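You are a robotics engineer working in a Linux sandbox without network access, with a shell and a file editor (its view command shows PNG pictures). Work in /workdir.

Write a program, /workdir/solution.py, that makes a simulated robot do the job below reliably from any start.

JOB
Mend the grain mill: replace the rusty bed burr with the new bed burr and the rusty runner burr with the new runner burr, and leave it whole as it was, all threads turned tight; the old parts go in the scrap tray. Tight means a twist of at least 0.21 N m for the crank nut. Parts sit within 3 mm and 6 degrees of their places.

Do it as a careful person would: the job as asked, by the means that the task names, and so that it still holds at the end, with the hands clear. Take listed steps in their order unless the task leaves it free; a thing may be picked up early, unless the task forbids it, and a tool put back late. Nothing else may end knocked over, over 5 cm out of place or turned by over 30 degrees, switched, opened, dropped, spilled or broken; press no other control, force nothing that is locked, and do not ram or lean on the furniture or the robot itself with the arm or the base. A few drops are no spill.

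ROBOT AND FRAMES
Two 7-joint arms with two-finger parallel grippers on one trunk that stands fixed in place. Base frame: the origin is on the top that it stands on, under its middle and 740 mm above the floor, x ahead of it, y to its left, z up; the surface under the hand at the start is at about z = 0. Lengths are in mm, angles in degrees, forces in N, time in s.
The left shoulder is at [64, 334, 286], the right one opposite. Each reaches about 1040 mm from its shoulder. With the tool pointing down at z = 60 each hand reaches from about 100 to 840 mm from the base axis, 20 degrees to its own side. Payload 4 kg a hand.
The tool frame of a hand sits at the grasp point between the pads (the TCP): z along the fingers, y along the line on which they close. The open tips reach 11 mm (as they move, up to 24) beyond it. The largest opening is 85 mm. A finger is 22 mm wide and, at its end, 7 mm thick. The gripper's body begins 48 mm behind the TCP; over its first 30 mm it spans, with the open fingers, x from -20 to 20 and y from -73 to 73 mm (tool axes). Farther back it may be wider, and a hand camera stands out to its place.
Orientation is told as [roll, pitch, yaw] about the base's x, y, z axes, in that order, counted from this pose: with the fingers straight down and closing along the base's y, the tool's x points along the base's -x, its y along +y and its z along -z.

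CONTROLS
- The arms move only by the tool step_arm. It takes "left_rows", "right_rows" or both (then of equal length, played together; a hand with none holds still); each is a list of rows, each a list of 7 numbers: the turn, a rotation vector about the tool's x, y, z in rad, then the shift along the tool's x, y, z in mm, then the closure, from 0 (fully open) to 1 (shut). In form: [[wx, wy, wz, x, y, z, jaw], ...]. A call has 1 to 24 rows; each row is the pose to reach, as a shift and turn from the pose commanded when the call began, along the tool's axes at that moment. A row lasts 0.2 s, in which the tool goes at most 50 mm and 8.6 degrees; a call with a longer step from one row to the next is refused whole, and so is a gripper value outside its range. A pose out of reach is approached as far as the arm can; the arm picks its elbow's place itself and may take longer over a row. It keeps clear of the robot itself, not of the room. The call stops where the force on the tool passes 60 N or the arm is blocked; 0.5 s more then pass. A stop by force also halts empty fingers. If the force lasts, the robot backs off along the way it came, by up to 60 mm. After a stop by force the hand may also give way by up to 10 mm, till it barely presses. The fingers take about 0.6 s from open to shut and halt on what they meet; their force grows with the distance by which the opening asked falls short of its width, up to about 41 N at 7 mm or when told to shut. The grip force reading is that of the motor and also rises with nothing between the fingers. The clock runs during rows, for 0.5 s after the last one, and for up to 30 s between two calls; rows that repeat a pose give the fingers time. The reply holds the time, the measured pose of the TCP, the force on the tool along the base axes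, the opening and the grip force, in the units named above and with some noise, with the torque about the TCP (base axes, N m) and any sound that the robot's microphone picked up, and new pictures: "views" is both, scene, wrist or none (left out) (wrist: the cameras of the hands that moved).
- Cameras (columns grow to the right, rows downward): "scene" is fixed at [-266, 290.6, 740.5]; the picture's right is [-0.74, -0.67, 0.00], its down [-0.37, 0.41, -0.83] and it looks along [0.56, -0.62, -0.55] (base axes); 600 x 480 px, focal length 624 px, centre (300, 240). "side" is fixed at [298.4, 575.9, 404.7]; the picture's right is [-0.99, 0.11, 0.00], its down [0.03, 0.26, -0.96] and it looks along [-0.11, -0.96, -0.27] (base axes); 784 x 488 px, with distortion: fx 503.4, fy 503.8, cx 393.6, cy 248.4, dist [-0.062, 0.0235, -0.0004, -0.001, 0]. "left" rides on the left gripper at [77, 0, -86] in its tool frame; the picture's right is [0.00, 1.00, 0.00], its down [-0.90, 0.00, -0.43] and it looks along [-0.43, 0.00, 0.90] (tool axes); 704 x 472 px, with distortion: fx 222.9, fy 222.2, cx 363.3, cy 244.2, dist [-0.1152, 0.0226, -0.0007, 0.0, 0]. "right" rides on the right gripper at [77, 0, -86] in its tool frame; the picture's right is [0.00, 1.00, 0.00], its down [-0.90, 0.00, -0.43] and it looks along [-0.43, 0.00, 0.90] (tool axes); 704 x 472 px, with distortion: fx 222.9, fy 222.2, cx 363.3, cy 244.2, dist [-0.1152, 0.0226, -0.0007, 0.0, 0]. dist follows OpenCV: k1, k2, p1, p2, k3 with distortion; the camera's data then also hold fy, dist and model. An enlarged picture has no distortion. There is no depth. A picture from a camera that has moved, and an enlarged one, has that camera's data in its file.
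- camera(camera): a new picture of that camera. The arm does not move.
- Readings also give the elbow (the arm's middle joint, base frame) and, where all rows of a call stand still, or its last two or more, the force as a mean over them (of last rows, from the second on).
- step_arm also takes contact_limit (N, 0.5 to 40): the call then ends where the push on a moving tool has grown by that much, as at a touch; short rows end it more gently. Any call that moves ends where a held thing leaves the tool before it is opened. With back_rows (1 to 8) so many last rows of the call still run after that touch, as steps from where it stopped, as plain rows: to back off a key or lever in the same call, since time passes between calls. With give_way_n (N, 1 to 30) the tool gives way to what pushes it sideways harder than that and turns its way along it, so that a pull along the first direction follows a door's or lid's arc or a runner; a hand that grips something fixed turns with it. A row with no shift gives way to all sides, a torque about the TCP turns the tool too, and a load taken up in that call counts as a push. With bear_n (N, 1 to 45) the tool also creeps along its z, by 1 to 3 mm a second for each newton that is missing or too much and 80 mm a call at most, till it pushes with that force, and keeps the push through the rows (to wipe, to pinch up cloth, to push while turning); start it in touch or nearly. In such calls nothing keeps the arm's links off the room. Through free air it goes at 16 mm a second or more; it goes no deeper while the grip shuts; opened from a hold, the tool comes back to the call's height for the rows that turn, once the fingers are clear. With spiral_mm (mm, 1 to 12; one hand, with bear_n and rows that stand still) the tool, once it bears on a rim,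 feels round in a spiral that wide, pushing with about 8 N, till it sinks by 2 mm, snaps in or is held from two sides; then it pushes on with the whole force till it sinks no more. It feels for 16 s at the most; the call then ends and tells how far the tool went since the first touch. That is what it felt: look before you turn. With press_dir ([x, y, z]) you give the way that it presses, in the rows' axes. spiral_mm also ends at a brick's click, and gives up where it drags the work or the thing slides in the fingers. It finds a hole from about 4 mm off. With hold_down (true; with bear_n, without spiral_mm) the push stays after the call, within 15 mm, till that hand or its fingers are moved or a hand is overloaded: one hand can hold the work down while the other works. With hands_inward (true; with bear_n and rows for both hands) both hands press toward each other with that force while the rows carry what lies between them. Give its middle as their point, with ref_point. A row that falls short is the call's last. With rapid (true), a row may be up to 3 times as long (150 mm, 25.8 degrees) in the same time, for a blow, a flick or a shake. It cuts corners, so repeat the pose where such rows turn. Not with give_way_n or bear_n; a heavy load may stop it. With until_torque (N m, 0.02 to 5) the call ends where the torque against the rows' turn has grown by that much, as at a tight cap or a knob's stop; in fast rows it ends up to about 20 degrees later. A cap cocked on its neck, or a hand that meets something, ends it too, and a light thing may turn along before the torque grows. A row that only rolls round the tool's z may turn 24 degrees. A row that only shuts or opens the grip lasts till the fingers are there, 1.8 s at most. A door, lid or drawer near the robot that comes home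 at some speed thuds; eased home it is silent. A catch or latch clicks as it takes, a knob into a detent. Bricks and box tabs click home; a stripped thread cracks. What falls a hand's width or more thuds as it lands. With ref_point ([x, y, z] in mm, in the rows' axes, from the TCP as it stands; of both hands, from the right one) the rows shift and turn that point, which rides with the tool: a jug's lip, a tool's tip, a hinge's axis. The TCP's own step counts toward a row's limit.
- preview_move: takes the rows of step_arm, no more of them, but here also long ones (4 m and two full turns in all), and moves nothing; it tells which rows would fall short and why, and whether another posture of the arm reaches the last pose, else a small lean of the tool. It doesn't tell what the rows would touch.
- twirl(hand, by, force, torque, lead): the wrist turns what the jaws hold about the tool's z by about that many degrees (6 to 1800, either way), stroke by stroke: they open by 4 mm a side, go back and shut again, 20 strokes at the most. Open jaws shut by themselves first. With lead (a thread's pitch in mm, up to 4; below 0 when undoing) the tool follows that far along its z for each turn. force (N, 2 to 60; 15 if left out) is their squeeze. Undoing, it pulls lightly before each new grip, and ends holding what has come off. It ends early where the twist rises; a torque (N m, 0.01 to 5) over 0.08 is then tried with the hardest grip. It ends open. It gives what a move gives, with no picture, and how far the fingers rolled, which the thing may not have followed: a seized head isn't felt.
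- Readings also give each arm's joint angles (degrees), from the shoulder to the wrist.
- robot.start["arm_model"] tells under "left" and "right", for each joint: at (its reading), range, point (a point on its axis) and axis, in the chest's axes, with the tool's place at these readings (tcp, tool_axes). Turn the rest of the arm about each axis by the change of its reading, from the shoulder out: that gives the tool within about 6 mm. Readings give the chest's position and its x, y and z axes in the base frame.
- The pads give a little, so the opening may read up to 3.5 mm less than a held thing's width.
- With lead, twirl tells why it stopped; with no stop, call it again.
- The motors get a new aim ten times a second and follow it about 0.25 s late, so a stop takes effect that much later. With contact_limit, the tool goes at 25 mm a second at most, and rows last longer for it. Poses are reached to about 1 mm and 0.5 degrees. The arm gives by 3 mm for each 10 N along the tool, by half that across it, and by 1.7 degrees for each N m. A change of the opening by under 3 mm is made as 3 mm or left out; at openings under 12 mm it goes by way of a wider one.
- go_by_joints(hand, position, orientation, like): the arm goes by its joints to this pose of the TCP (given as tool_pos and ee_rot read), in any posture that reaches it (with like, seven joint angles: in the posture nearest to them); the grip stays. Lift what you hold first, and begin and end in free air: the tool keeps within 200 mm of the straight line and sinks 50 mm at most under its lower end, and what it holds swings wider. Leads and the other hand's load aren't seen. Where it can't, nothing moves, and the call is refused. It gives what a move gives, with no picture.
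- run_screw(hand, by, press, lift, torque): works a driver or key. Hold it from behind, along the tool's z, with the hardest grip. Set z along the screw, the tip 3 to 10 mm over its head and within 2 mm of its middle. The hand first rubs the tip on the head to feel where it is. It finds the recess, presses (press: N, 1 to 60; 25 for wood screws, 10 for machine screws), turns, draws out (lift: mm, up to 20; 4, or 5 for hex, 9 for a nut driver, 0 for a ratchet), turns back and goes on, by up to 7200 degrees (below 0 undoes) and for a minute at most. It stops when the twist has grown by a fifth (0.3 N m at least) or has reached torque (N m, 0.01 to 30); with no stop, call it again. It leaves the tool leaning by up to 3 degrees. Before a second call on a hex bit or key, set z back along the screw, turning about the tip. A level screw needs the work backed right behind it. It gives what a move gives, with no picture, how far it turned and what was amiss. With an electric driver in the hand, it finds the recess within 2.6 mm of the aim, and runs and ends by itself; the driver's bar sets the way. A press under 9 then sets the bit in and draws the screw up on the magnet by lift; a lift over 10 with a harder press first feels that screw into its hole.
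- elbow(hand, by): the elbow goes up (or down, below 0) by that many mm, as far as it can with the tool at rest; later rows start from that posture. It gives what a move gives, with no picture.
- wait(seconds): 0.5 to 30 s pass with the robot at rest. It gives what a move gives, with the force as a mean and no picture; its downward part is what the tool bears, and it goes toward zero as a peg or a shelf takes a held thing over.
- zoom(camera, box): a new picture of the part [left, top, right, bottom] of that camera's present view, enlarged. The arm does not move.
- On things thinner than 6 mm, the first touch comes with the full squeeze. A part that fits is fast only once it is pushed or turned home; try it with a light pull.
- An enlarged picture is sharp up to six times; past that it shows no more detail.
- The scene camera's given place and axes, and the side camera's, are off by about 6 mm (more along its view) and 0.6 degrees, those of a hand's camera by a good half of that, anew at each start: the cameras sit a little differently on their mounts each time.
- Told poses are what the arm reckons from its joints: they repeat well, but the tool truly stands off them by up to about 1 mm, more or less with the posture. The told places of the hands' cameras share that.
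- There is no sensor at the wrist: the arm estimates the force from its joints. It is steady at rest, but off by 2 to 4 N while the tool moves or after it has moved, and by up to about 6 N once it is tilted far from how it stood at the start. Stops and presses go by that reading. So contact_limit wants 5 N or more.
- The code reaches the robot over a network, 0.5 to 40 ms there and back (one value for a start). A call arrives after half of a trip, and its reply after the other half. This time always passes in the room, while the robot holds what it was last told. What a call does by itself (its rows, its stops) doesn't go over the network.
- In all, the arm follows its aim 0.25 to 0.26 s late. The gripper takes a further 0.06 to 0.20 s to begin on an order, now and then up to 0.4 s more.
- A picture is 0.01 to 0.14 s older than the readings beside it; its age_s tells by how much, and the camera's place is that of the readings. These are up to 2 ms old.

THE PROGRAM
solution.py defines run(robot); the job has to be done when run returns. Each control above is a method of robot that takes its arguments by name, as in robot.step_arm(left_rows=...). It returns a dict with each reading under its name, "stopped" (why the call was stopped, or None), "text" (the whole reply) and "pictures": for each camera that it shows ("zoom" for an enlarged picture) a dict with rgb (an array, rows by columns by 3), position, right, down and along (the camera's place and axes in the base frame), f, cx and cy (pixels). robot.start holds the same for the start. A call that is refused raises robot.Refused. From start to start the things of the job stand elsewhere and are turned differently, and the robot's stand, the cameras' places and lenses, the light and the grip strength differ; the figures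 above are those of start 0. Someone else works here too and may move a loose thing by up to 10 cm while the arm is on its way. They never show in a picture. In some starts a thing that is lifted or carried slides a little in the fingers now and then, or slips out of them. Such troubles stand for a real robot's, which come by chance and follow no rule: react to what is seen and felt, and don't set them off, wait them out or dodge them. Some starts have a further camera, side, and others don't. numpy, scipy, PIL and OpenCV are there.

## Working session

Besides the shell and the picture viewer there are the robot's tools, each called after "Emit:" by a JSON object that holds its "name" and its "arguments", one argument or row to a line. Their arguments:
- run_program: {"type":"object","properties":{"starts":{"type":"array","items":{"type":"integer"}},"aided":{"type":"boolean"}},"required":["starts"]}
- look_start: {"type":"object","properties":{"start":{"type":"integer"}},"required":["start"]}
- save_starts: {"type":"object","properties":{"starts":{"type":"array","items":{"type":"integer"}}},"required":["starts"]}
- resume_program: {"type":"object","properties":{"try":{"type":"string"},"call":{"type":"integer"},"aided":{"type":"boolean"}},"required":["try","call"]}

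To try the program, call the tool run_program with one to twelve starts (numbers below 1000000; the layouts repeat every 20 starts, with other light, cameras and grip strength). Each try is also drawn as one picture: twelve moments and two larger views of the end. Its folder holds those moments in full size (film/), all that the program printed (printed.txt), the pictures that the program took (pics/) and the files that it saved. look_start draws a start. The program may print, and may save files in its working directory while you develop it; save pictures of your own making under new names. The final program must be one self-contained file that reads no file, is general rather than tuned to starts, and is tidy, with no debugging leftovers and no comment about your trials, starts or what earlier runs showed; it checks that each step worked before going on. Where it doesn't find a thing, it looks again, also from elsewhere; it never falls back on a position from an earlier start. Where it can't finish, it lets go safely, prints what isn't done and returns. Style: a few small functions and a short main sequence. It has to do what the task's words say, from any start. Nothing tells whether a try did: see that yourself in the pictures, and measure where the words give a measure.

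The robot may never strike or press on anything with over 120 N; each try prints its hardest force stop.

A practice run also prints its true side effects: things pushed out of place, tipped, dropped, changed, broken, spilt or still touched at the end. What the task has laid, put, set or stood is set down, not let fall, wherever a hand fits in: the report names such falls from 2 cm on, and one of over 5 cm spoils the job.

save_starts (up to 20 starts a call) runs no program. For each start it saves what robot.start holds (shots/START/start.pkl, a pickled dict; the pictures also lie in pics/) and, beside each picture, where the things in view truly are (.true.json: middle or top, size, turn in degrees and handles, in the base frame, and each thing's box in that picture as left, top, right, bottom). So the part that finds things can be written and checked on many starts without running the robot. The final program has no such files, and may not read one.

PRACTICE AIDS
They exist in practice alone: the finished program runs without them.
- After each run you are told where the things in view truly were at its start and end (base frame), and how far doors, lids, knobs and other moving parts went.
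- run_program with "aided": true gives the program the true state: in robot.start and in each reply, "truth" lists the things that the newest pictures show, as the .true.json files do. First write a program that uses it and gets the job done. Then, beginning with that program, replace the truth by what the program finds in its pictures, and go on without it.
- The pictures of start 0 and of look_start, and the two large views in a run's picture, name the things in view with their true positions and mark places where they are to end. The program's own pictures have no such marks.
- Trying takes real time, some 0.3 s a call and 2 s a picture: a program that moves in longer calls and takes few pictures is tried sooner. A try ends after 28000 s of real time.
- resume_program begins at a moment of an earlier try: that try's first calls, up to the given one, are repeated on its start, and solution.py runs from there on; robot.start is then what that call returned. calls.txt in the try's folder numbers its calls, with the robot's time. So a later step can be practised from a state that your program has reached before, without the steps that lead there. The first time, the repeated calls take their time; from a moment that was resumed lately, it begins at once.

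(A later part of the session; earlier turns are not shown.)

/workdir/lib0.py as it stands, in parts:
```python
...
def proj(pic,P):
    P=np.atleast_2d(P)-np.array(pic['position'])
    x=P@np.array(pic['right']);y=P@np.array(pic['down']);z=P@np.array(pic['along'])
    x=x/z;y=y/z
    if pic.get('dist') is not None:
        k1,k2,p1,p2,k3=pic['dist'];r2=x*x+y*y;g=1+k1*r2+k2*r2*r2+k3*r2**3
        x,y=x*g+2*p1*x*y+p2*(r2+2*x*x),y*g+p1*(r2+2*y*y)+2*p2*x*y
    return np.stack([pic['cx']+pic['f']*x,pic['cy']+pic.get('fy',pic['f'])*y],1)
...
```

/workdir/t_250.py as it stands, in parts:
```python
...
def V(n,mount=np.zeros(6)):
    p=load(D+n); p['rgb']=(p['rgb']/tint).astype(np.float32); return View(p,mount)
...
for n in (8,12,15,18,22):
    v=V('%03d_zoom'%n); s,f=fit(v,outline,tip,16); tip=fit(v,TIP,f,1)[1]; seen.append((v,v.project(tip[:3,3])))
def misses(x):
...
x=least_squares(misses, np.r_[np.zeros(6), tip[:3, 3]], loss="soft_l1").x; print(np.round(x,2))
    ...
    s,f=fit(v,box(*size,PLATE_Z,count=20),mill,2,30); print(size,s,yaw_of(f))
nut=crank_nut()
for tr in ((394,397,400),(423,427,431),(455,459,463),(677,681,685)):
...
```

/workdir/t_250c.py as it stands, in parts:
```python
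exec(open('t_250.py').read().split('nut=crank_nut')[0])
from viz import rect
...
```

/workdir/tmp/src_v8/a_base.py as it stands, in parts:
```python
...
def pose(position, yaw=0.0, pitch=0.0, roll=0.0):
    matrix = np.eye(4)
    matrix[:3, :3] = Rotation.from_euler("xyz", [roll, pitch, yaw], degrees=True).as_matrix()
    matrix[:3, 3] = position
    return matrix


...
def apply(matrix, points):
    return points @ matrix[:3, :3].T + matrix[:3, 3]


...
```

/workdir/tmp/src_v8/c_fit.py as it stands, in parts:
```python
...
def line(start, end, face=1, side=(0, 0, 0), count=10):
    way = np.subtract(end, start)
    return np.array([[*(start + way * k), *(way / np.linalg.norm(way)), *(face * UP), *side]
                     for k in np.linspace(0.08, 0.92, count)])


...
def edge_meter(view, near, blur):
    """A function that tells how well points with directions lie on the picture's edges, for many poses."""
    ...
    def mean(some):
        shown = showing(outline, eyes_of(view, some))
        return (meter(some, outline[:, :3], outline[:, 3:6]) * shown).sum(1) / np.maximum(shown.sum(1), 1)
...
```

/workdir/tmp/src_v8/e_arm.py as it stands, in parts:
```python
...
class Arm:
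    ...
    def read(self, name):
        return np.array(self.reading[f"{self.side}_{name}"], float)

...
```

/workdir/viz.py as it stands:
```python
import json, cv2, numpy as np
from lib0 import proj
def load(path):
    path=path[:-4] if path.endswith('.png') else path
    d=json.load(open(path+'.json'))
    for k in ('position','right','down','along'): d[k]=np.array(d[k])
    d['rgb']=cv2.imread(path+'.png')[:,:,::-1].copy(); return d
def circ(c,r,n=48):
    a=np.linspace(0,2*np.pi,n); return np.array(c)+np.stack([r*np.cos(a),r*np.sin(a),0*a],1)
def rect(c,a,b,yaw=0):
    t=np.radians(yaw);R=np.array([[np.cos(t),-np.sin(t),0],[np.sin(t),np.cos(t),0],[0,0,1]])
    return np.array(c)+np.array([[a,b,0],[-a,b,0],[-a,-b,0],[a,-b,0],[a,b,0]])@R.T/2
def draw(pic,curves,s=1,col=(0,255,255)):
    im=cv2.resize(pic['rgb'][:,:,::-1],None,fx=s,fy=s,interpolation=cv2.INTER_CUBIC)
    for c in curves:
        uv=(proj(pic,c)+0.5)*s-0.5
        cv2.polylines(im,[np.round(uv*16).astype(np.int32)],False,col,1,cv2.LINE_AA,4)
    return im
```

View /workdir/tmp/m250b.png

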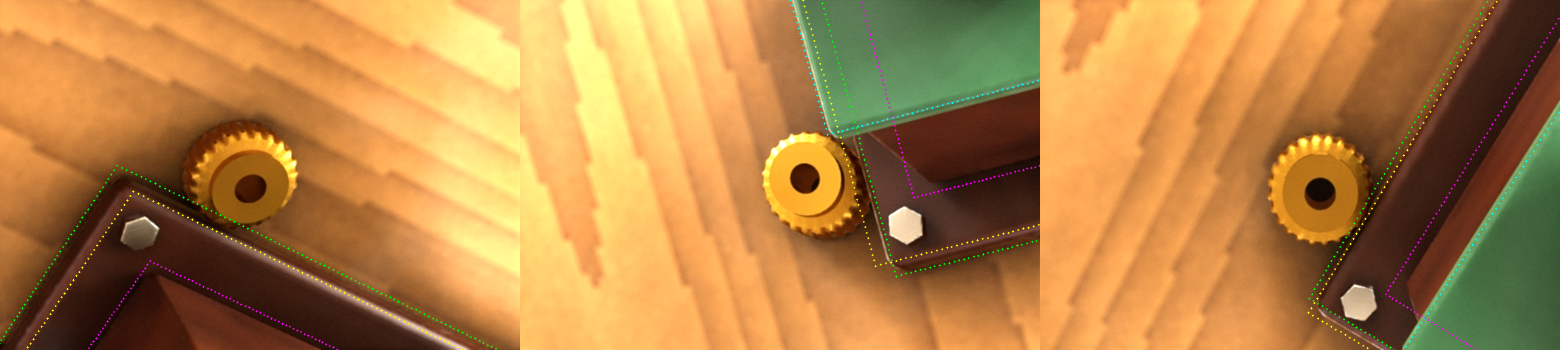

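```bash
cd /workdir && cat > t_250d.py <<'E'
exec(open('t_250.py').read().split('nut=crank_nut')[0])
mill=pose([x[6],x[7],0],-0.4)
vs=[V('%03d_zoom'%n,x[:6]) for n in (394,397,400,423,427,431,677,681,685)]
# +x edge and +y edge of the base, for offset and height
def edge(axis,sg):
    R=[]
    for z in np.arange(0,22,1.):
        row=[]
        for d in np.arange(50,84,.5):
            o=line([sg*d,20,z],[sg*d,72,z],count=30) if axis==0 else line([40,sg*d,z],[72,sg*d,z],count=30)
            row.append(0)
        R.append(row)
    out=np.zeros((22,68))
    for v in vs:
        m=edge_meter(v,apply(mill,np.array([70,60,10.])),.3)
        o=line([0,20,0],[0,72,0],count=30) if axis==0 else line([45,0,0],[72,0,0],count=30)
        ps=np.array([mill@pose([d*(axis==0),d*(axis==1),z]) for z in np.arange(0,22,1.) for d in np.arange(50,84,.5)])
        out+=m(ps,o[:,:3],o[:,3:6]).mean(1).reshape(22,68)/len(vs)
    for k in np.argsort(-out.ravel())[:6]: print(axis,'z',k//68,'d',50+k%68/2,'%.2f'%out.ravel()[k])
    return out
a=np.vstack([edge(0,1),edge(1,1)])
cv2.imwrite('tmp/m250c.png',cv2.resize((a/a.max()*255).astype(np.uint8),None,fx=12,fy=12,interpolation=cv2.INTER_NEAREST))
E
python3 t_250d.py; grep -n "18\b" src/*.py | cut -c1-170; cat tmp/h_drop3.py
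```

```text
[ 4.0500e+00 -3.7900e+00  6.0000e-02 -6.0000e-02  1.7000e-01 -9.0000e-02
  2.3860e+02 -1.7968e+02  1.8938e+02]
(120, 128) 0.548707389831543 -0.45000000000000023
(128, 120) 0.3790109872817993 -0.15000000000000002
0 z 12 d 74.5 0.51
0 z 10 d 74.0 0.50
0 z 9 d 74.0 0.50
0 z 13 d 74.5 0.48
0 z 11 d 74.0 0.48
0 z 11 d 75.0 0.48
1 z 11 d 80.0 0.56
1 z 6 d 78.5 0.55
1 z 9 d 79.5 0.55
1 z 8 d 79.0 0.54
1 z 10 d 80.0 0.54
1 z 7 d 78.5 0.54
src/c_fit.py:80:    for blur, reach, swing in ((rough, span, turn), (0.4, 1.5 * rough, turn), (0.18, 0.5, min(turn, 3)),
src/c_fit.py:81:                               (0.18, 0.12, min(turn, 0.6))):
src/d_parts.py:10:    tilts: tuple = tuple(range(-117, 118, 9))
src/d_parts.py:90:    outline = np.vstack([circle(28.8, 12, 1, 1), circle(29, 0, -1, 1), box(18.5, 18.5, 12), box(18.5, 18.5, 0, -1)])
src/d_parts.py:109:    bar = [line([18, 8 * side, z], [x, 6.3 * side, z], face, (0, side * (face < 0), 0))
src/d_parts.py:116:    return Part("crank", "black", 162, handles, (0,), 360, solids, [(0, 15, 0, 12), (85, 11, 18, 38)],
src/d_parts.py:144:MILL_SOLIDS = [(0, 0, 80, 80, 0, 18), (0, 0, 64, 64, 0, PLATE_Z), (0, 0, 0, 0, 33, 92), (0, 0, 0, 0, 13, 104),
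src/d_parts.py:148:LEAFLET_SOLIDS = [(100 + 9 * k, 0, 100 - 9 * k, 212, 0, 25 * k + 18) for k in range(11)]
src/e_arm.py:106:                       3 * (118 - bend), past_mast, level], 0) / 2
src/g_handle.py:94:    drop = min(np.array([0, 18, PLATE_Z, part.seat_z]) - part.underside(where), key=abs)
LAYOUTS={0: [190.0, -180.0, 305.0, -182.0], 1: [290.0, -130.0, 157.0, 74.0], 2: [240.0, -180.0, 104.0, -111.0], 3: [340.0, 70.0, 152.0, 208.0], 4: [190.0, -130.0, 9.0, -130.0], 5: [190.0, -180.0, 214.0, -25.0], 6: [140.0, -80.0, 43.0, -205.0], 7: [240.0, -130.0, 209.0, 154.0], 8: [140.0, -30.0, 69.0, 142.0], 9: [240.0, -80.0, 156.0, 249.0], 10: [240.0, -180.0, 301.0, -46.0], 11: [340.0, 70.0, 163.0, 293.0], 12: [290.0, -130.0, 154.0, 90.0], 13: [190.0, -80.0, 106.0, 87.0], 14: [240.0, -30.0, 249.0, 198.0], 15: [240.0, -130.0, 238.0, 116.0], 16: [340.0, 70.0, 180.0, 225.0], 17: [240.0, -130.0, 207.0, 81.0], 18: [290.0, -130.0, 174.0, 11.0], 19: [340.0, -30.0, 282.0, 278.0]}
import random, traceback
TIME_LIMIT = 950.0
_F = dict(rows=None, armed=None); _rng = random.Random(0)
def TNAME(part): return {"hopper": "mill hopper", "crank": "mill crank"}.get(part.name, part.name)
_lift, _step, _search = lift_clear, Arm.step, search
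def lift_clear(bench, arm):
    if _F["armed"] is arm.part:
        where = arm.tool @ arm.hold
        seated = bench.on_spindle(where)
        _F["rows"] = (_rng.randint(1, 8) + int(max(TIP_Z - where[2, 3], 0) / 20)) if seated else _rng.randint(6, 26); _F["armed"] = None
    _lift(bench, arm)
def step(self, rows, **options):
    if self.part and _F["rows"] is not None:
        n = _F["rows"]; _F["rows"] -= len(rows)
        if n < len(rows):
            _F["rows"] = None; rows = [list(r) for r in rows[:n + 3]]
            for r in rows[n:]: r[6] = max(1 - (self.width + 14) / 85, 0)
            LOG("DROP", self.part.name, "row", n)
    elif not self.part: _F["rows"] = None
    return _step(self, rows, **options)
Arm.step = step
def off_truth(part):
    t = _TRUTH.get(TNAME(part))
    middle = apply(part.pose, np.array([41.0 * (part.name == "crank"), 0, part.height / 2]))
    lean = lean_of(part.pose); dl = abs(lean - t["tilt"])
    if len(part.handles) == 2 and "new bed" not in part.name and "runner" not in part.name: dl = min(dl, abs(180 - lean - t["tilt"]))
    return np.linalg.norm(middle - t["centre"]), dl
def search(bench, part):
    LOGPIC(bench.left, bench.left.robot.camera(camera="scene"))
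    try: _search(bench, part)
    except Hopeless as e: LOG("SEARCH", e)
    t = _TRUTH.get(TNAME(part))
    if not part.missing:
        LOG("FOUND" if max(off_truth(part)) < 8 else "WRONG", part.name, "err %.1f lean err %.1f" % off_truth(part), P(part.pose), t); return
    LOG("NOTFOUND", part.name, P(part.pose), t)
    if t["centre"][2] > -20:
        c = np.array(t["centre"], float)
        if part.name == "crank": c -= 41 * unit(t["yaw"])
        sc, part.pose = examine(bench, part, c + [_rng.uniform(-6, 6) for _ in range(3)], 0 if c[2] < 70 else PLATE_Z if c[2] < 150 else 160); part.missing = sc < .25
        if not part.missing and max(off_truth(part)) < 8:
            LOG("FOUND with help", part.name, "err %.1f lean err %.1f" % off_truth(part)); return
    part.missing = True; bench.others.append((*t["centre"][:2], 0, 0, 60, t["centre"][2] + 45, 0))
    raise Hopeless("lost " + part.name)
def tumble(bench, part):
    if getattr(part, "tumbled", False): return
    arm = bench.left; handle = part.handles[2 if part is bench.crank else 0]
    if not take(bench, arm, part, handle, (45, 54), free_places(bench, arm, part, UPRIGHT, 3)):
        fetch(bench, part); raise Failed("fetched first")
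    spot = free_spots(bench, arm, part, 70, 0)[0]; az, r = arm.polar(pose(spot))[:2]
    tilt = -65 if len(part.handles) == 2 else _rng.choice([-30, -50, -65])
    tools = np.array([arm.from_polar(az, r, 170, turn, tilt) for turn in range(-100, 101, 10)])
    tool = tools[np.minimum(arm.reach(tools), clearance(pose(-60 * UP) @ tools, hand_balls(85), bench.obstacles(part))).argmax()]
    travel(bench, arm, tool)
    b = hand_balls(85); low = (apply(arm.tool, b[:, :3])[:, 2] - b[:, 3]).min()
    arm.rise(-min(part.underside(arm.tool @ arm.hold) - 25, low - 15))
    part.tumbled = True; LOG("TUMBLE", part.name, P(arm.tool @ arm.hold)); arm.opening = 85.0; arm.grip(85)
def drags(bench, arm, part):
    """Pushes along the table with shut fingers: for each its worth and the hand's first and last pose.

    Where there is no room behind the part, the fingers come down on it and drag it.
    """
    balls, others = hand_balls(0), bench.obstacles(part)
    body, middle = part.balls(part.pose), apply(part.pose, part.core).mean(0) * [1, 1, 0]
    fingers = Handle(0, 0).grips(headings=range(0, 360, 30), tilts=(-30, -15, 0, 15, 30))
    for way, back, length in product(unit(np.arange(0, 360, 15)).T, (-22, -12), (40, 70)):
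        along, aside = np.array([way, np.cross(UP, way)]) @ (body[:, :3] - middle).T
        rears = np.where(abs(aside) < body[:, 3] + 7, along - body[:, 3], 0)
        height = part.underside(part.pose) + 3 if back > 0 else body[rears.argmin(), 2]
        track = part.hull(part.pose) + np.outer([0, 0.3, 0.6, 1], length * way)[:, None]
        rooms = beside(track, others).min((1, 2))
        if rooms.min() > min(rooms[0], 0) - 15:      # it may have to slide along something
            first, halfway, last = (pose(middle + (rears.min() + by) * way + height * UP) @ fingers
                                    for by in np.linspace(-back, length - min(back, 7), 3))
            margin = np.min([clearance(first, balls, bench.obstacles() if back > 0 else others), arm.reach(first),
                             clearance(halfway, balls, others), clearance(last, balls, others),
                             arm.reach(pose(90 * UP) @ last)], 0)
            gain = min(free_room(bench, part, track[-1:]).min(), 50) + length / 7 * way @ unit(bearing(LEFT_FRONT - middle))
            at = margin.argmax()
            yield (margin[at] > 1) * (30 + gain + min(margin[at], 10) + 20 * (back > 0)), first[at], last[at]


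def shove(bench, part):
    global pushes
    if getattr(part, "shoved", False):
        part.shoved = False; return
    part.shoved = True; keep, pushes = pushes, drags; _F["n"] = _F.get("n", 0) + 1
    hands = ((bench.left, bench.right), (bench.right, bench.left))[::-1 if _F["n"] % 3 == 0 else 1]
    try:
        for arm, other in hands:
            park(bench, other); nudge(bench, arm, part)
    finally: pushes = keep
    part.shoved = False; LOG("NO DRAG")
def run(robot):
    b = bench = Bench(Arm(robot, "left"), Arm(robot, "right"))
    persist(bench, survey)
    me = np.r_[b.mill[:2, 3], b.new_bed.pose[:2, 3]]; K = min(LAYOUTS, key=lambda k: np.linalg.norm(me - LAYOUTS[k])); _rng.seed(K + 200); LOG("LAYOUT", K)
    job = [(take_off, b.nut), (take_off, b.crank), (take_off, b.hopper), (scrap, b.old_runner), (scrap, b.old_bed),
           (mount, b.new_bed), (mount, b.new_runner), (mount, b.hopper), (mount, b.crank), (fasten, b.nut)]
    T = lambda p: (tumble, p); O = lambda p: (take_off, p); S = lambda p: (shove, p)
    steps = {9: [S(b.new_bed), S(b.new_runner), T(b.new_runner), S(b.new_runner), O(b.new_runner), O(b.nut), S(b.nut), T(b.nut), S(b.nut), O(b.nut)],
             13: [O(b.nut), O(b.crank), S(b.crank), O(b.hopper), T(b.hopper), S(b.hopper), O(b.hopper), T(b.crank), S(b.crank), O(b.crank)]}.get(K, job)
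    drops = {0: (1, 3, 4, 6), 1: (0, 2, 5, 6), 4: (1, 2, 3, 6), 5: (3, 5, 6, 7), 7: (6, 7, 8, 9), 8: (1, 3, 5, 6), 12: (2, 3, 4, 6), 15: (5, 6, 8, 9),
             17: (1, 2, 6, 7), 19: (0, 3, 6, 8)}.get(K, ())
    for k, (action, part) in enumerate(steps):
        STAGE(bench, action, part); _F["armed"] = part if k in drops else None
        try:
            persist(bench, action, part); print("ok", action.__name__, part.name, bench.left.reading["t"])
        except (Hopeless, robot.Refused) as e:
            print("FAILED", action.__name__, part.name, e); LOG("FAILED", action.__name__, part.name, e)
            give_up(bench); t = _TRUTH.get(TNAME(part)) or dict(centre=part.pose[:3, 3])
            if "time" in str(e) or action in (mount, fasten) or np.hypot(*(t["centre"][:2] - b.mill[:2, 3])) < 50: break
        except Exception:
            print(traceback.format_exc()); LOG(traceback.format_exc()); break
        bench.left.refused.clear()
    EXTRA(bench.left)
```

```bash
cd /workdir && for d in runs/016_start126 runs/016_start133 runs/018_start149 runs/018_start153 runs/018_start152 runs/018_start140 runs/018_start148; do echo == $d; grep -h -B4 "^nudged" $d/log.txt | grep -v "^travel\|^try\|^preview" | awk '/^nudged/ {print} /contact_limit/ {print "    ",$6,$7,$8,$9,$10,$11,$16,$17,$18,$19, $34,$35,$36,$37,$38,$39}' | cut -c1-170 | head -24; grep -h "^FOUND\|^WRONG" $d/log.txt | cut -c1-110 | head -8; done
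```

```text
== runs/016_start126
     18 contact_limit=8 p [-18.9, -182.7, 29.7] F [-0.8, -2.5, 1.1]      
     15 contact_limit=12 p [51.4, -202.6, 31.3] F [-3.1, -1.1, 2.8]      
nudged by [ 39. -10.   0.] from (45.5 -205.3 0.0 y-35.2 l0.0)
     19 contact_limit=8 p [167.2, -197.0, 28.9] F [0.2, -1.9, 0.5]      
     15 contact_limit=12 p [241.1, -197.1, 30.9] F [-1.4, -1.0, 1.4]      
nudged by [40.  0.  0.] from (237.5 -192.5 0.0 y0.0 l0.0)
     18 contact_limit=8 p [155.3, 44.3, 27.0] F [0.3, -0.8, 0.4]      
     12 contact_limit=12 p [203.2, 72.1, 27.8] F [-1.2, -0.9, -1.1]      
nudged by [35. 20.  0.] from (199.9 70.6 0.0 y-78.0 l0.0)
     19 contact_limit=8 p [186.7, -211.6, 28.9] F [0.4, -1.1, 1.6]      
     12 contact_limit=12 p [241.8, -210.3, 30.5] F [-0.5, -1.0, 1.2]      
nudged by [40.  0.  0.] from (224.8 -205.4 0.0 y0.0 l0.0)
FOUND new bed burr err 2.1 lean err 0.0 (83.1 -220.6 0.0 y53.4 l0.0) {'name': 'new bed burr', 'centre': [81.0,
FOUND new runner burr err 1.5 lean err 0.0 (277.5 -182.4 0.0 y-122.3 l0.0) {'name': 'new runner burr', 'centre
FOUND new runner burr err 1.3 lean err 0.0 (237.2 93.4 0.0 y-70.5 l0.0) {'name': 'new runner burr', 'centre': 
FOUND crank nut err 1.0 lean err 0.0 (267.9 -203.0 0.0 y0.0 l0.0) {'name': 'crank nut', 'centre': [267.0, -203
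FOUND crank nut err 0.9 lean err 0.0 (231.2 -209.6 14.6 y-168.2 l90.0) {'name': 'crank nut', 'centre': [232.0,
== runs/016_start133
     18 contact_limit=8 p [65.8, 74.9, 30.1] F [1.3, 1.2, 0.1]      
     12 contact_limit=12 p [117.8, 88.9, 29.8] F [0.2, 1.6, -0.2]      
nudged by [39. 10.  0.] from (105.7 87.9 0.0 y-1.9 l0.0)
     18 contact_limit=8 p [553.5, 383.8, 29.7] F [-0.9, 0.3, 0.6]      
     11 contact_limit=12 p [498.8, 383.7, 30.0] F [-0.4, 0.7, -0.5]      
nudged by [-40.   0.   0.] from (506.1 360.6 0.0 y60.0 l0.0)
     19 contact_limit=8 p [572.0, 431.0, 29.6] F [1.9, -1.1, 2.0]      
     12 contact_limit=12 p [523.5, 403.5, 30.3] F [1.1, -0.6, -0.2]      
nudged by [-35. -20.   0.] from (535.2 389.5 15.0 y123.8 l90.0)
     19 contact_limit=8 p [557.1, 411.6, 29.2] F [0.5, -2.1, 0.8]      
     11 contact_limit=12 p [509.6, 387.0, 30.3] F [-0.9, 0.6, 0.2]      
nudged by [-35. -20.   0.] from (500.4 370.4 0.0 y0.0 l0.0)
     19 contact_limit=8 p [555.7, 411.0, 29.7] F [0.2, -1.0, -1.6]      
     11 contact_limit=12 p [508.7, 383.9, 29.7] F [0.0, 0.1, -2.2]      
nudged by [-35. -20.   0.] from (499.8 369.4 0.0 y-20.0 l0.0)
FOUND new bed burr err 1.3 lean err 0.0 (148.7 95.3 0.0 y175.5 l0.0) {'name': 'new bed burr', 'centre': [149.0
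FOUND crank err 1.0 lean err 0.0 (469.8 379.7 0.0 y41.5 l0.0) {'name': 'mill crank', 'centre': [501.0, 406.0, 
FOUND crank err 2.0 lean err 0.0 (535.2 389.5 15.0 y123.8 l90.0) {'name': 'mill crank', 'centre': [531.0, 434.
FOUND crank err 3.2 lean err 0.5 (501.8 375.5 14.8 y105.2 l82.5) {'name': 'mill crank', 'centre': [513.0, 419.
FOUND hopper err 2.1 lean err 0.0 (468.1 349.8 0.0 y0.0 l0.0) {'name': 'mill hopper', 'centre': [469.0, 348.0,
FOUND hopper err 1.5 lean err 0.0 (458.9 404.0 0.0 y0.0 l0.0) {'name': 'mill hopper', 'centre': [460.0, 403.0,
FOUND hopper err 2.3 lean err 0.0 (467.0 349.1 0.0 y-20.0 l0.0) {'name': 'mill hopper', 'centre': [468.0, 347.
== runs/018_start149
     19 contact_limit=8 p [159.6, 248.9, 33.0] F [3.5, -2.0, 0.9]      
     15 contact_limit=16 p [194.2, 188.6, 33.4] F [3.4, 1.9, 2.0]      
nudged by [ 35. -61.   0.] left at z 33 from (155.0 247.5 0.0 y0.0 l0.0)
     18 contact_limit=8 p [297.4, 76.5, 91.8] F [0.3, 1.0, 2.4] stopped in row 8 (left hand):
nudged by [-68.  18.   0.] left at z 31 from (290.8 77.8 0.0 y-4.4 l0.0)
     19 contact_limit=8 p [254.4, 93.2, 93.0] F [-0.6, 1.3, 2.2] stopped in row 9 (right hand):
nudged by [-18.  68.   0.] right at z 33 from (249.1 95.9 0.0 y-57.8 l0.0)
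     19 contact_limit=8 p [97.7, -173.6, 38.7] F [1.1, 0.9, 3.2] stopped in row 19 (left hand):
     15 contact_limit=16 p [79.1, -106.0, 39.2] F [3.0, -2.5, -1.1]      
nudged by [-18.  68.   0.] left at z 32 from (99.3 -179.2 0.0 y40.0 l0.0)
FOUND new bed burr err 2.4 lean err 0.0 (185.6 196.3 0.0 y-120.9 l0.0) {'name': 'new bed burr', 'centre': [188
FOUND new runner burr err 1.4 lean err 0.0 (290.6 77.2 0.0 y-93.5 l0.0) {'name': 'new runner burr', 'centre': 
FOUND new runner burr err 2.4 lean err 0.0 (247.9 96.2 0.0 y34.2 l0.0) {'name': 'new runner burr', 'centre': [
FOUND crank nut err 2.6 lean err 0.0 (95.5 -167.9 0.0 y40.0 l0.0) {'name': 'crank nut', 'centre': [97.0, -170.
FOUND crank nut err 3.1 lean err 0.0 (96.3 -181.4 0.0 y160.0 l0.0) {'name': 'crank nut', 'centre': [98.0, -184
== runs/018_start153
     18 contact_limit=8 p [512.2, 380.5, 31.1] F [-3.4, -0.6, 4.9]      
     9 contact_limit=16 p [472.6, 380.3, 31.2] F [1.8, -0.1, 4.2]      
nudged by [-40.   0.   0.] left at z 31 from (505.9 361.0 0.0 y59.5 l0.0)
     18 contact_limit=8 p [205.1, 73.7, 103.0] F [-0.4, -0.9, 2.3] stopped in row 8 (left hand):
nudged by [ 0. 70.  0.] left at z 46 from (200.2 95.2 0.0 y-60.0 l0.0)
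     19 contact_limit=8 p [479.9, 381.6, 31.2] F [0.1, -1.8, 0.2]      
     9 contact_limit=16 p [460.8, 347.6, 31.2] F [-1.6, -0.6, -0.1]      
nudged by [-20. -35.   0.] right at z 31 from (502.6 379.2 0.0 y123.4 l0.0)
FOUND crank err 1.5 lean err 0.0 (470.9 359.6 0.0 y58.0 l0.0) {'name': 'mill crank', 'centre': [492.0, 393.0, 
FOUND hopper err 0.8 lean err 0.0 (199.5 95.4 0.0 y-60.0 l0.0) {'name': 'mill hopper', 'centre': [199.0, 95.0,
FOUND crank err 0.5 lean err 0.0 (502.6 379.2 0.0 y123.4 l0.0) {'name': 'mill crank', 'centre': [480.0, 413.0,
FOUND crank err 1.8 lean err 0.0 (506.0 379.8 0.0 y124.4 l0.0) {'name': 'mill crank', 'centre': [482.0, 412.0,
== runs/018_start152
     19 contact_limit=8 p [450.7, -195.7, 52.6] F [-0.7, -1.2, 0.6] stopped in row 19 (left hand):
nudged by [-35. -61.   0.] left at z 41 from (468.8 -182.6 14.6 y104.4 l90.0)
     19 contact_limit=8 p [451.3, -187.4, 52.5] F [0.4, 0.3, -0.1] stopped in row 19 (left hand):
nudged by [-40.   0.   0.] left at z 41 from (469.1 -184.9 14.6 y-76.4 l90.0)
     19 contact_limit=8 p [451.3, -188.1, 52.3] F [-0.5, 0.0, 0.6] stopped in row 19 (left hand):
nudged by [-40.   0.   0.] left at z 41 from (469.2 -184.7 14.6 y-74.0 l90.0)
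     18 contact_limit=8 p [451.2, -187.2, 52.3] F [-1.8, 0.3, 0.7] stopped in row 18 (left hand):
nudged by [-40.   0.   0.] left at z 41 from (469.4 -185.1 14.6 y-75.4 l90.0)
     19 contact_limit=8 p [450.8, -187.0, 52.4] F [-0.9, 1.2, 1.1] stopped in row 19 (left hand):
nudged by [-40.   0.   0.] left at z 41 from (469.3 -184.9 14.6 y-75.9 l90.0)
     19 contact_limit=8 p [460.7, -193.2, 53.9] F [0.3, -0.8, 0.6] stopped in row 19 (left hand):
nudged by [-49.  49.   0.] left at z 41 from (469.0 -184.8 14.6 y103.0 l90.0)
     19 contact_limit=8 p [451.7, -187.7, 52.4] F [-2.0, 0.9, 0.9] stopped in row 19 (left hand):
nudged by [-40.   0.   0.] left at z 41 from (469.2 -184.8 14.6 y-73.3 l90.0)
     18 contact_limit=8 p [461.3, -191.4, 54.3] F [-2.2, 0.2, 1.6] stopped in row 18 (left hand):
nudged by [-49.  49.   0.] left at z 41 from (468.6 -183.8 14.6 y-77.3 l90.0)
     18 contact_limit=8 p [451.9, -187.8, 52.5] F [-1.9, -0.7, 1.7] stopped in row 18 (left hand):
nudged by [-40.   0.   0.] left at z 41 from (469.4 -186.5 14.6 y104.0 l90.0)
     19 contact_limit=8 p [451.2, -187.6, 52.5] F [-1.0, -1.0, 1.5] stopped in row 19 (left hand):
nudged by [-40.   0.   0.] left at z 41 from (469.2 -185.0 14.6 y-76.4 l90.0)
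FOUND crank nut err 1.0 lean err 0.0 (468.8 -182.6 14.6 y104.4 l90.0) {'name': 'crank nut', 'centre': [461.0, 
FOUND crank nut err 1.0 lean err 0.0 (469.1 -184.9 14.6 y-76.4 l90.0) {'name': 'crank nut', 'centre': [461.0, 
FOUND crank nut err 1.1 lean err 0.0 (469.2 -184.7 14.6 y-74.0 l90.0) {'name': 'crank nut', 'centre': [461.0, 
FOUND crank nut err 1.2 lean err 0.0 (469.4 -185.1 14.6 y-75.4 l90.0) {'name': 'crank nut', 'centre': [461.0, 
FOUND crank nut err 1.2 lean err 0.0 (469.3 -184.9 14.6 y-75.9 l90.0) {'name': 'crank nut', 'centre': [461.0, 
FOUND crank nut err 1.1 lean err 0.0 (469.0 -184.8 14.6 y103.0 l90.0) {'name': 'crank nut', 'centre': [461.0, 
FOUND crank nut err 1.2 lean err 0.0 (469.2 -184.8 14.6 y-73.3 l90.0) {'name': 'crank nut', 'centre': [461.0, 
FOUND crank nut err 0.7 lean err 0.0 (468.6 -183.8 14.6 y-77.3 l90.0) {'name': 'crank nut', 'centre': [461.0, 
== runs/018_start140
     19 contact_limit=8 p [226.9, -499.0, 41.4] F [-0.8, 0.4, 0.2] stopped in row 19 (left hand):
     21 contact_limit=16 p [227.0, -395.3, 42.0] F [0.6, -0.5, 1.9]      
nudged by [  0. 103.   0.] left at z 30 from (230.7 -452.2 19.2 y88.6 l129.8)
     19 contact_limit=8 p [119.4, -493.8, 47.6] F [1.2, -0.8, -0.9] stopped in row 17 (right hand):
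     21 contact_limit=16 p [145.9, -593.7, 47.5] F [2.0, 0.9, 5.7]      
nudged by [ 27. -99.   0.] right at z 30 from (115.5 -547.4 24.4 y-21.3 l127.0)
     18 contact_limit=8 p [242.7, -628.4, 30.3] F [0.3, -2.4, 1.6]      
     16 contact_limit=16 p [179.2, -592.2, 30.5] F [1.1, -1.9, 0.1]      
nudged by [-63.  36.   0.] right at z 30 from (185.2 -609.7 19.2 y133.3 l127.0)
FOUND crank err 4.1 lean err 1.2 (232.3 -451.9 19.2 y86.8 l129.8) {'name': 'mill crank', 'centre': [217.0, -40
WRONG crank err 160.1 lean err 10.0 (115.5 -547.4 24.4 y-21.3 l127.0) {'name': 'mill crank', 'centre': [197.0,
WRONG crank err 178.4 lean err 39.0 (186.3 -610.4 19.2 y130.4 l127.0) {'name': 'mill crank', 'centre': [188.0,
WRONG crank err 164.8 lean err 37.5 (140.1 -583.8 30.2 y136.0 l127.5) {'name': 'mill crank', 'centre': [184.0,
WRONG crank err 167.1 lean err 37.5 (139.1 -585.3 27.7 y137.4 l127.5) {'name': 'mill crank', 'centre': [184.0,
WRONG crank err 167.8 lean err 37.9 (140.0 -585.0 27.7 y140.2 l127.1) {'name': 'mill crank', 'centre': [184.0,
== runs/018_start148
FOUND crank err 1.9 lean err 0.0 (243.0 52.0 0.0 y6.4 l0.0) {'name': 'mill crank', 'centre': [282.0, 56.0, 20.
WRONG rusty runner burr err 482.5 lean err 104.9 (141.6 -28.8 90.2 y105.3 l7.1) {'name': 'rusty runner burr', 
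WRONG rusty runner burr err 486.2 lean err 112.0 (141.3 -29.5 89.1 y-146.6 l0.0) {'name': 'rusty runner burr',
WRONG rusty runner burr err 486.4 lean err 112.0 (141.3 -29.5 90.4 y-62.7 l0.0) {'name': 'rusty runner burr', 
WRONG rusty runner burr err 482.5 lean err 103.3 (140.3 -28.9 89.6 y143.3 l8.7) {'name': 'rusty runner burr', 
```

```bash
cd /workdir && python3 - <<'E'
import cv2,numpy as np
from viz import load
from lib0 import proj
ims=[]
for n in ('005_left','014_left','160_left','182_left','102_left','122_left','000_side','388_left'):
    p=load('runs/019_start250/pics/'+n); c=np.array([[238.6+a,-179.7+b,z] for a in (-100,100) for b in (-105,105) for z in (0,100)])
    u=proj(p,c); lo=np.maximum(u.min(0),0).astype(int); hi=u.max(0).astype(int); im=p['rgb'][lo[1]:hi[1],lo[0]:hi[0],::-1]
    im=np.clip(255*(im/255.)**.6,0,255).astype(np.uint8); ims.append(cv2.putText(cv2.resize(im,(380,380),interpolation=cv2.INTER_CUBIC),n,(4,18),0,.6,(255,255,255),2))
cv2.imwrite('tmp/m.png',np.vstack([np.hstack(ims[:4]),np.hstack(ims[4:])]))
E
```

```text
(no output)
```

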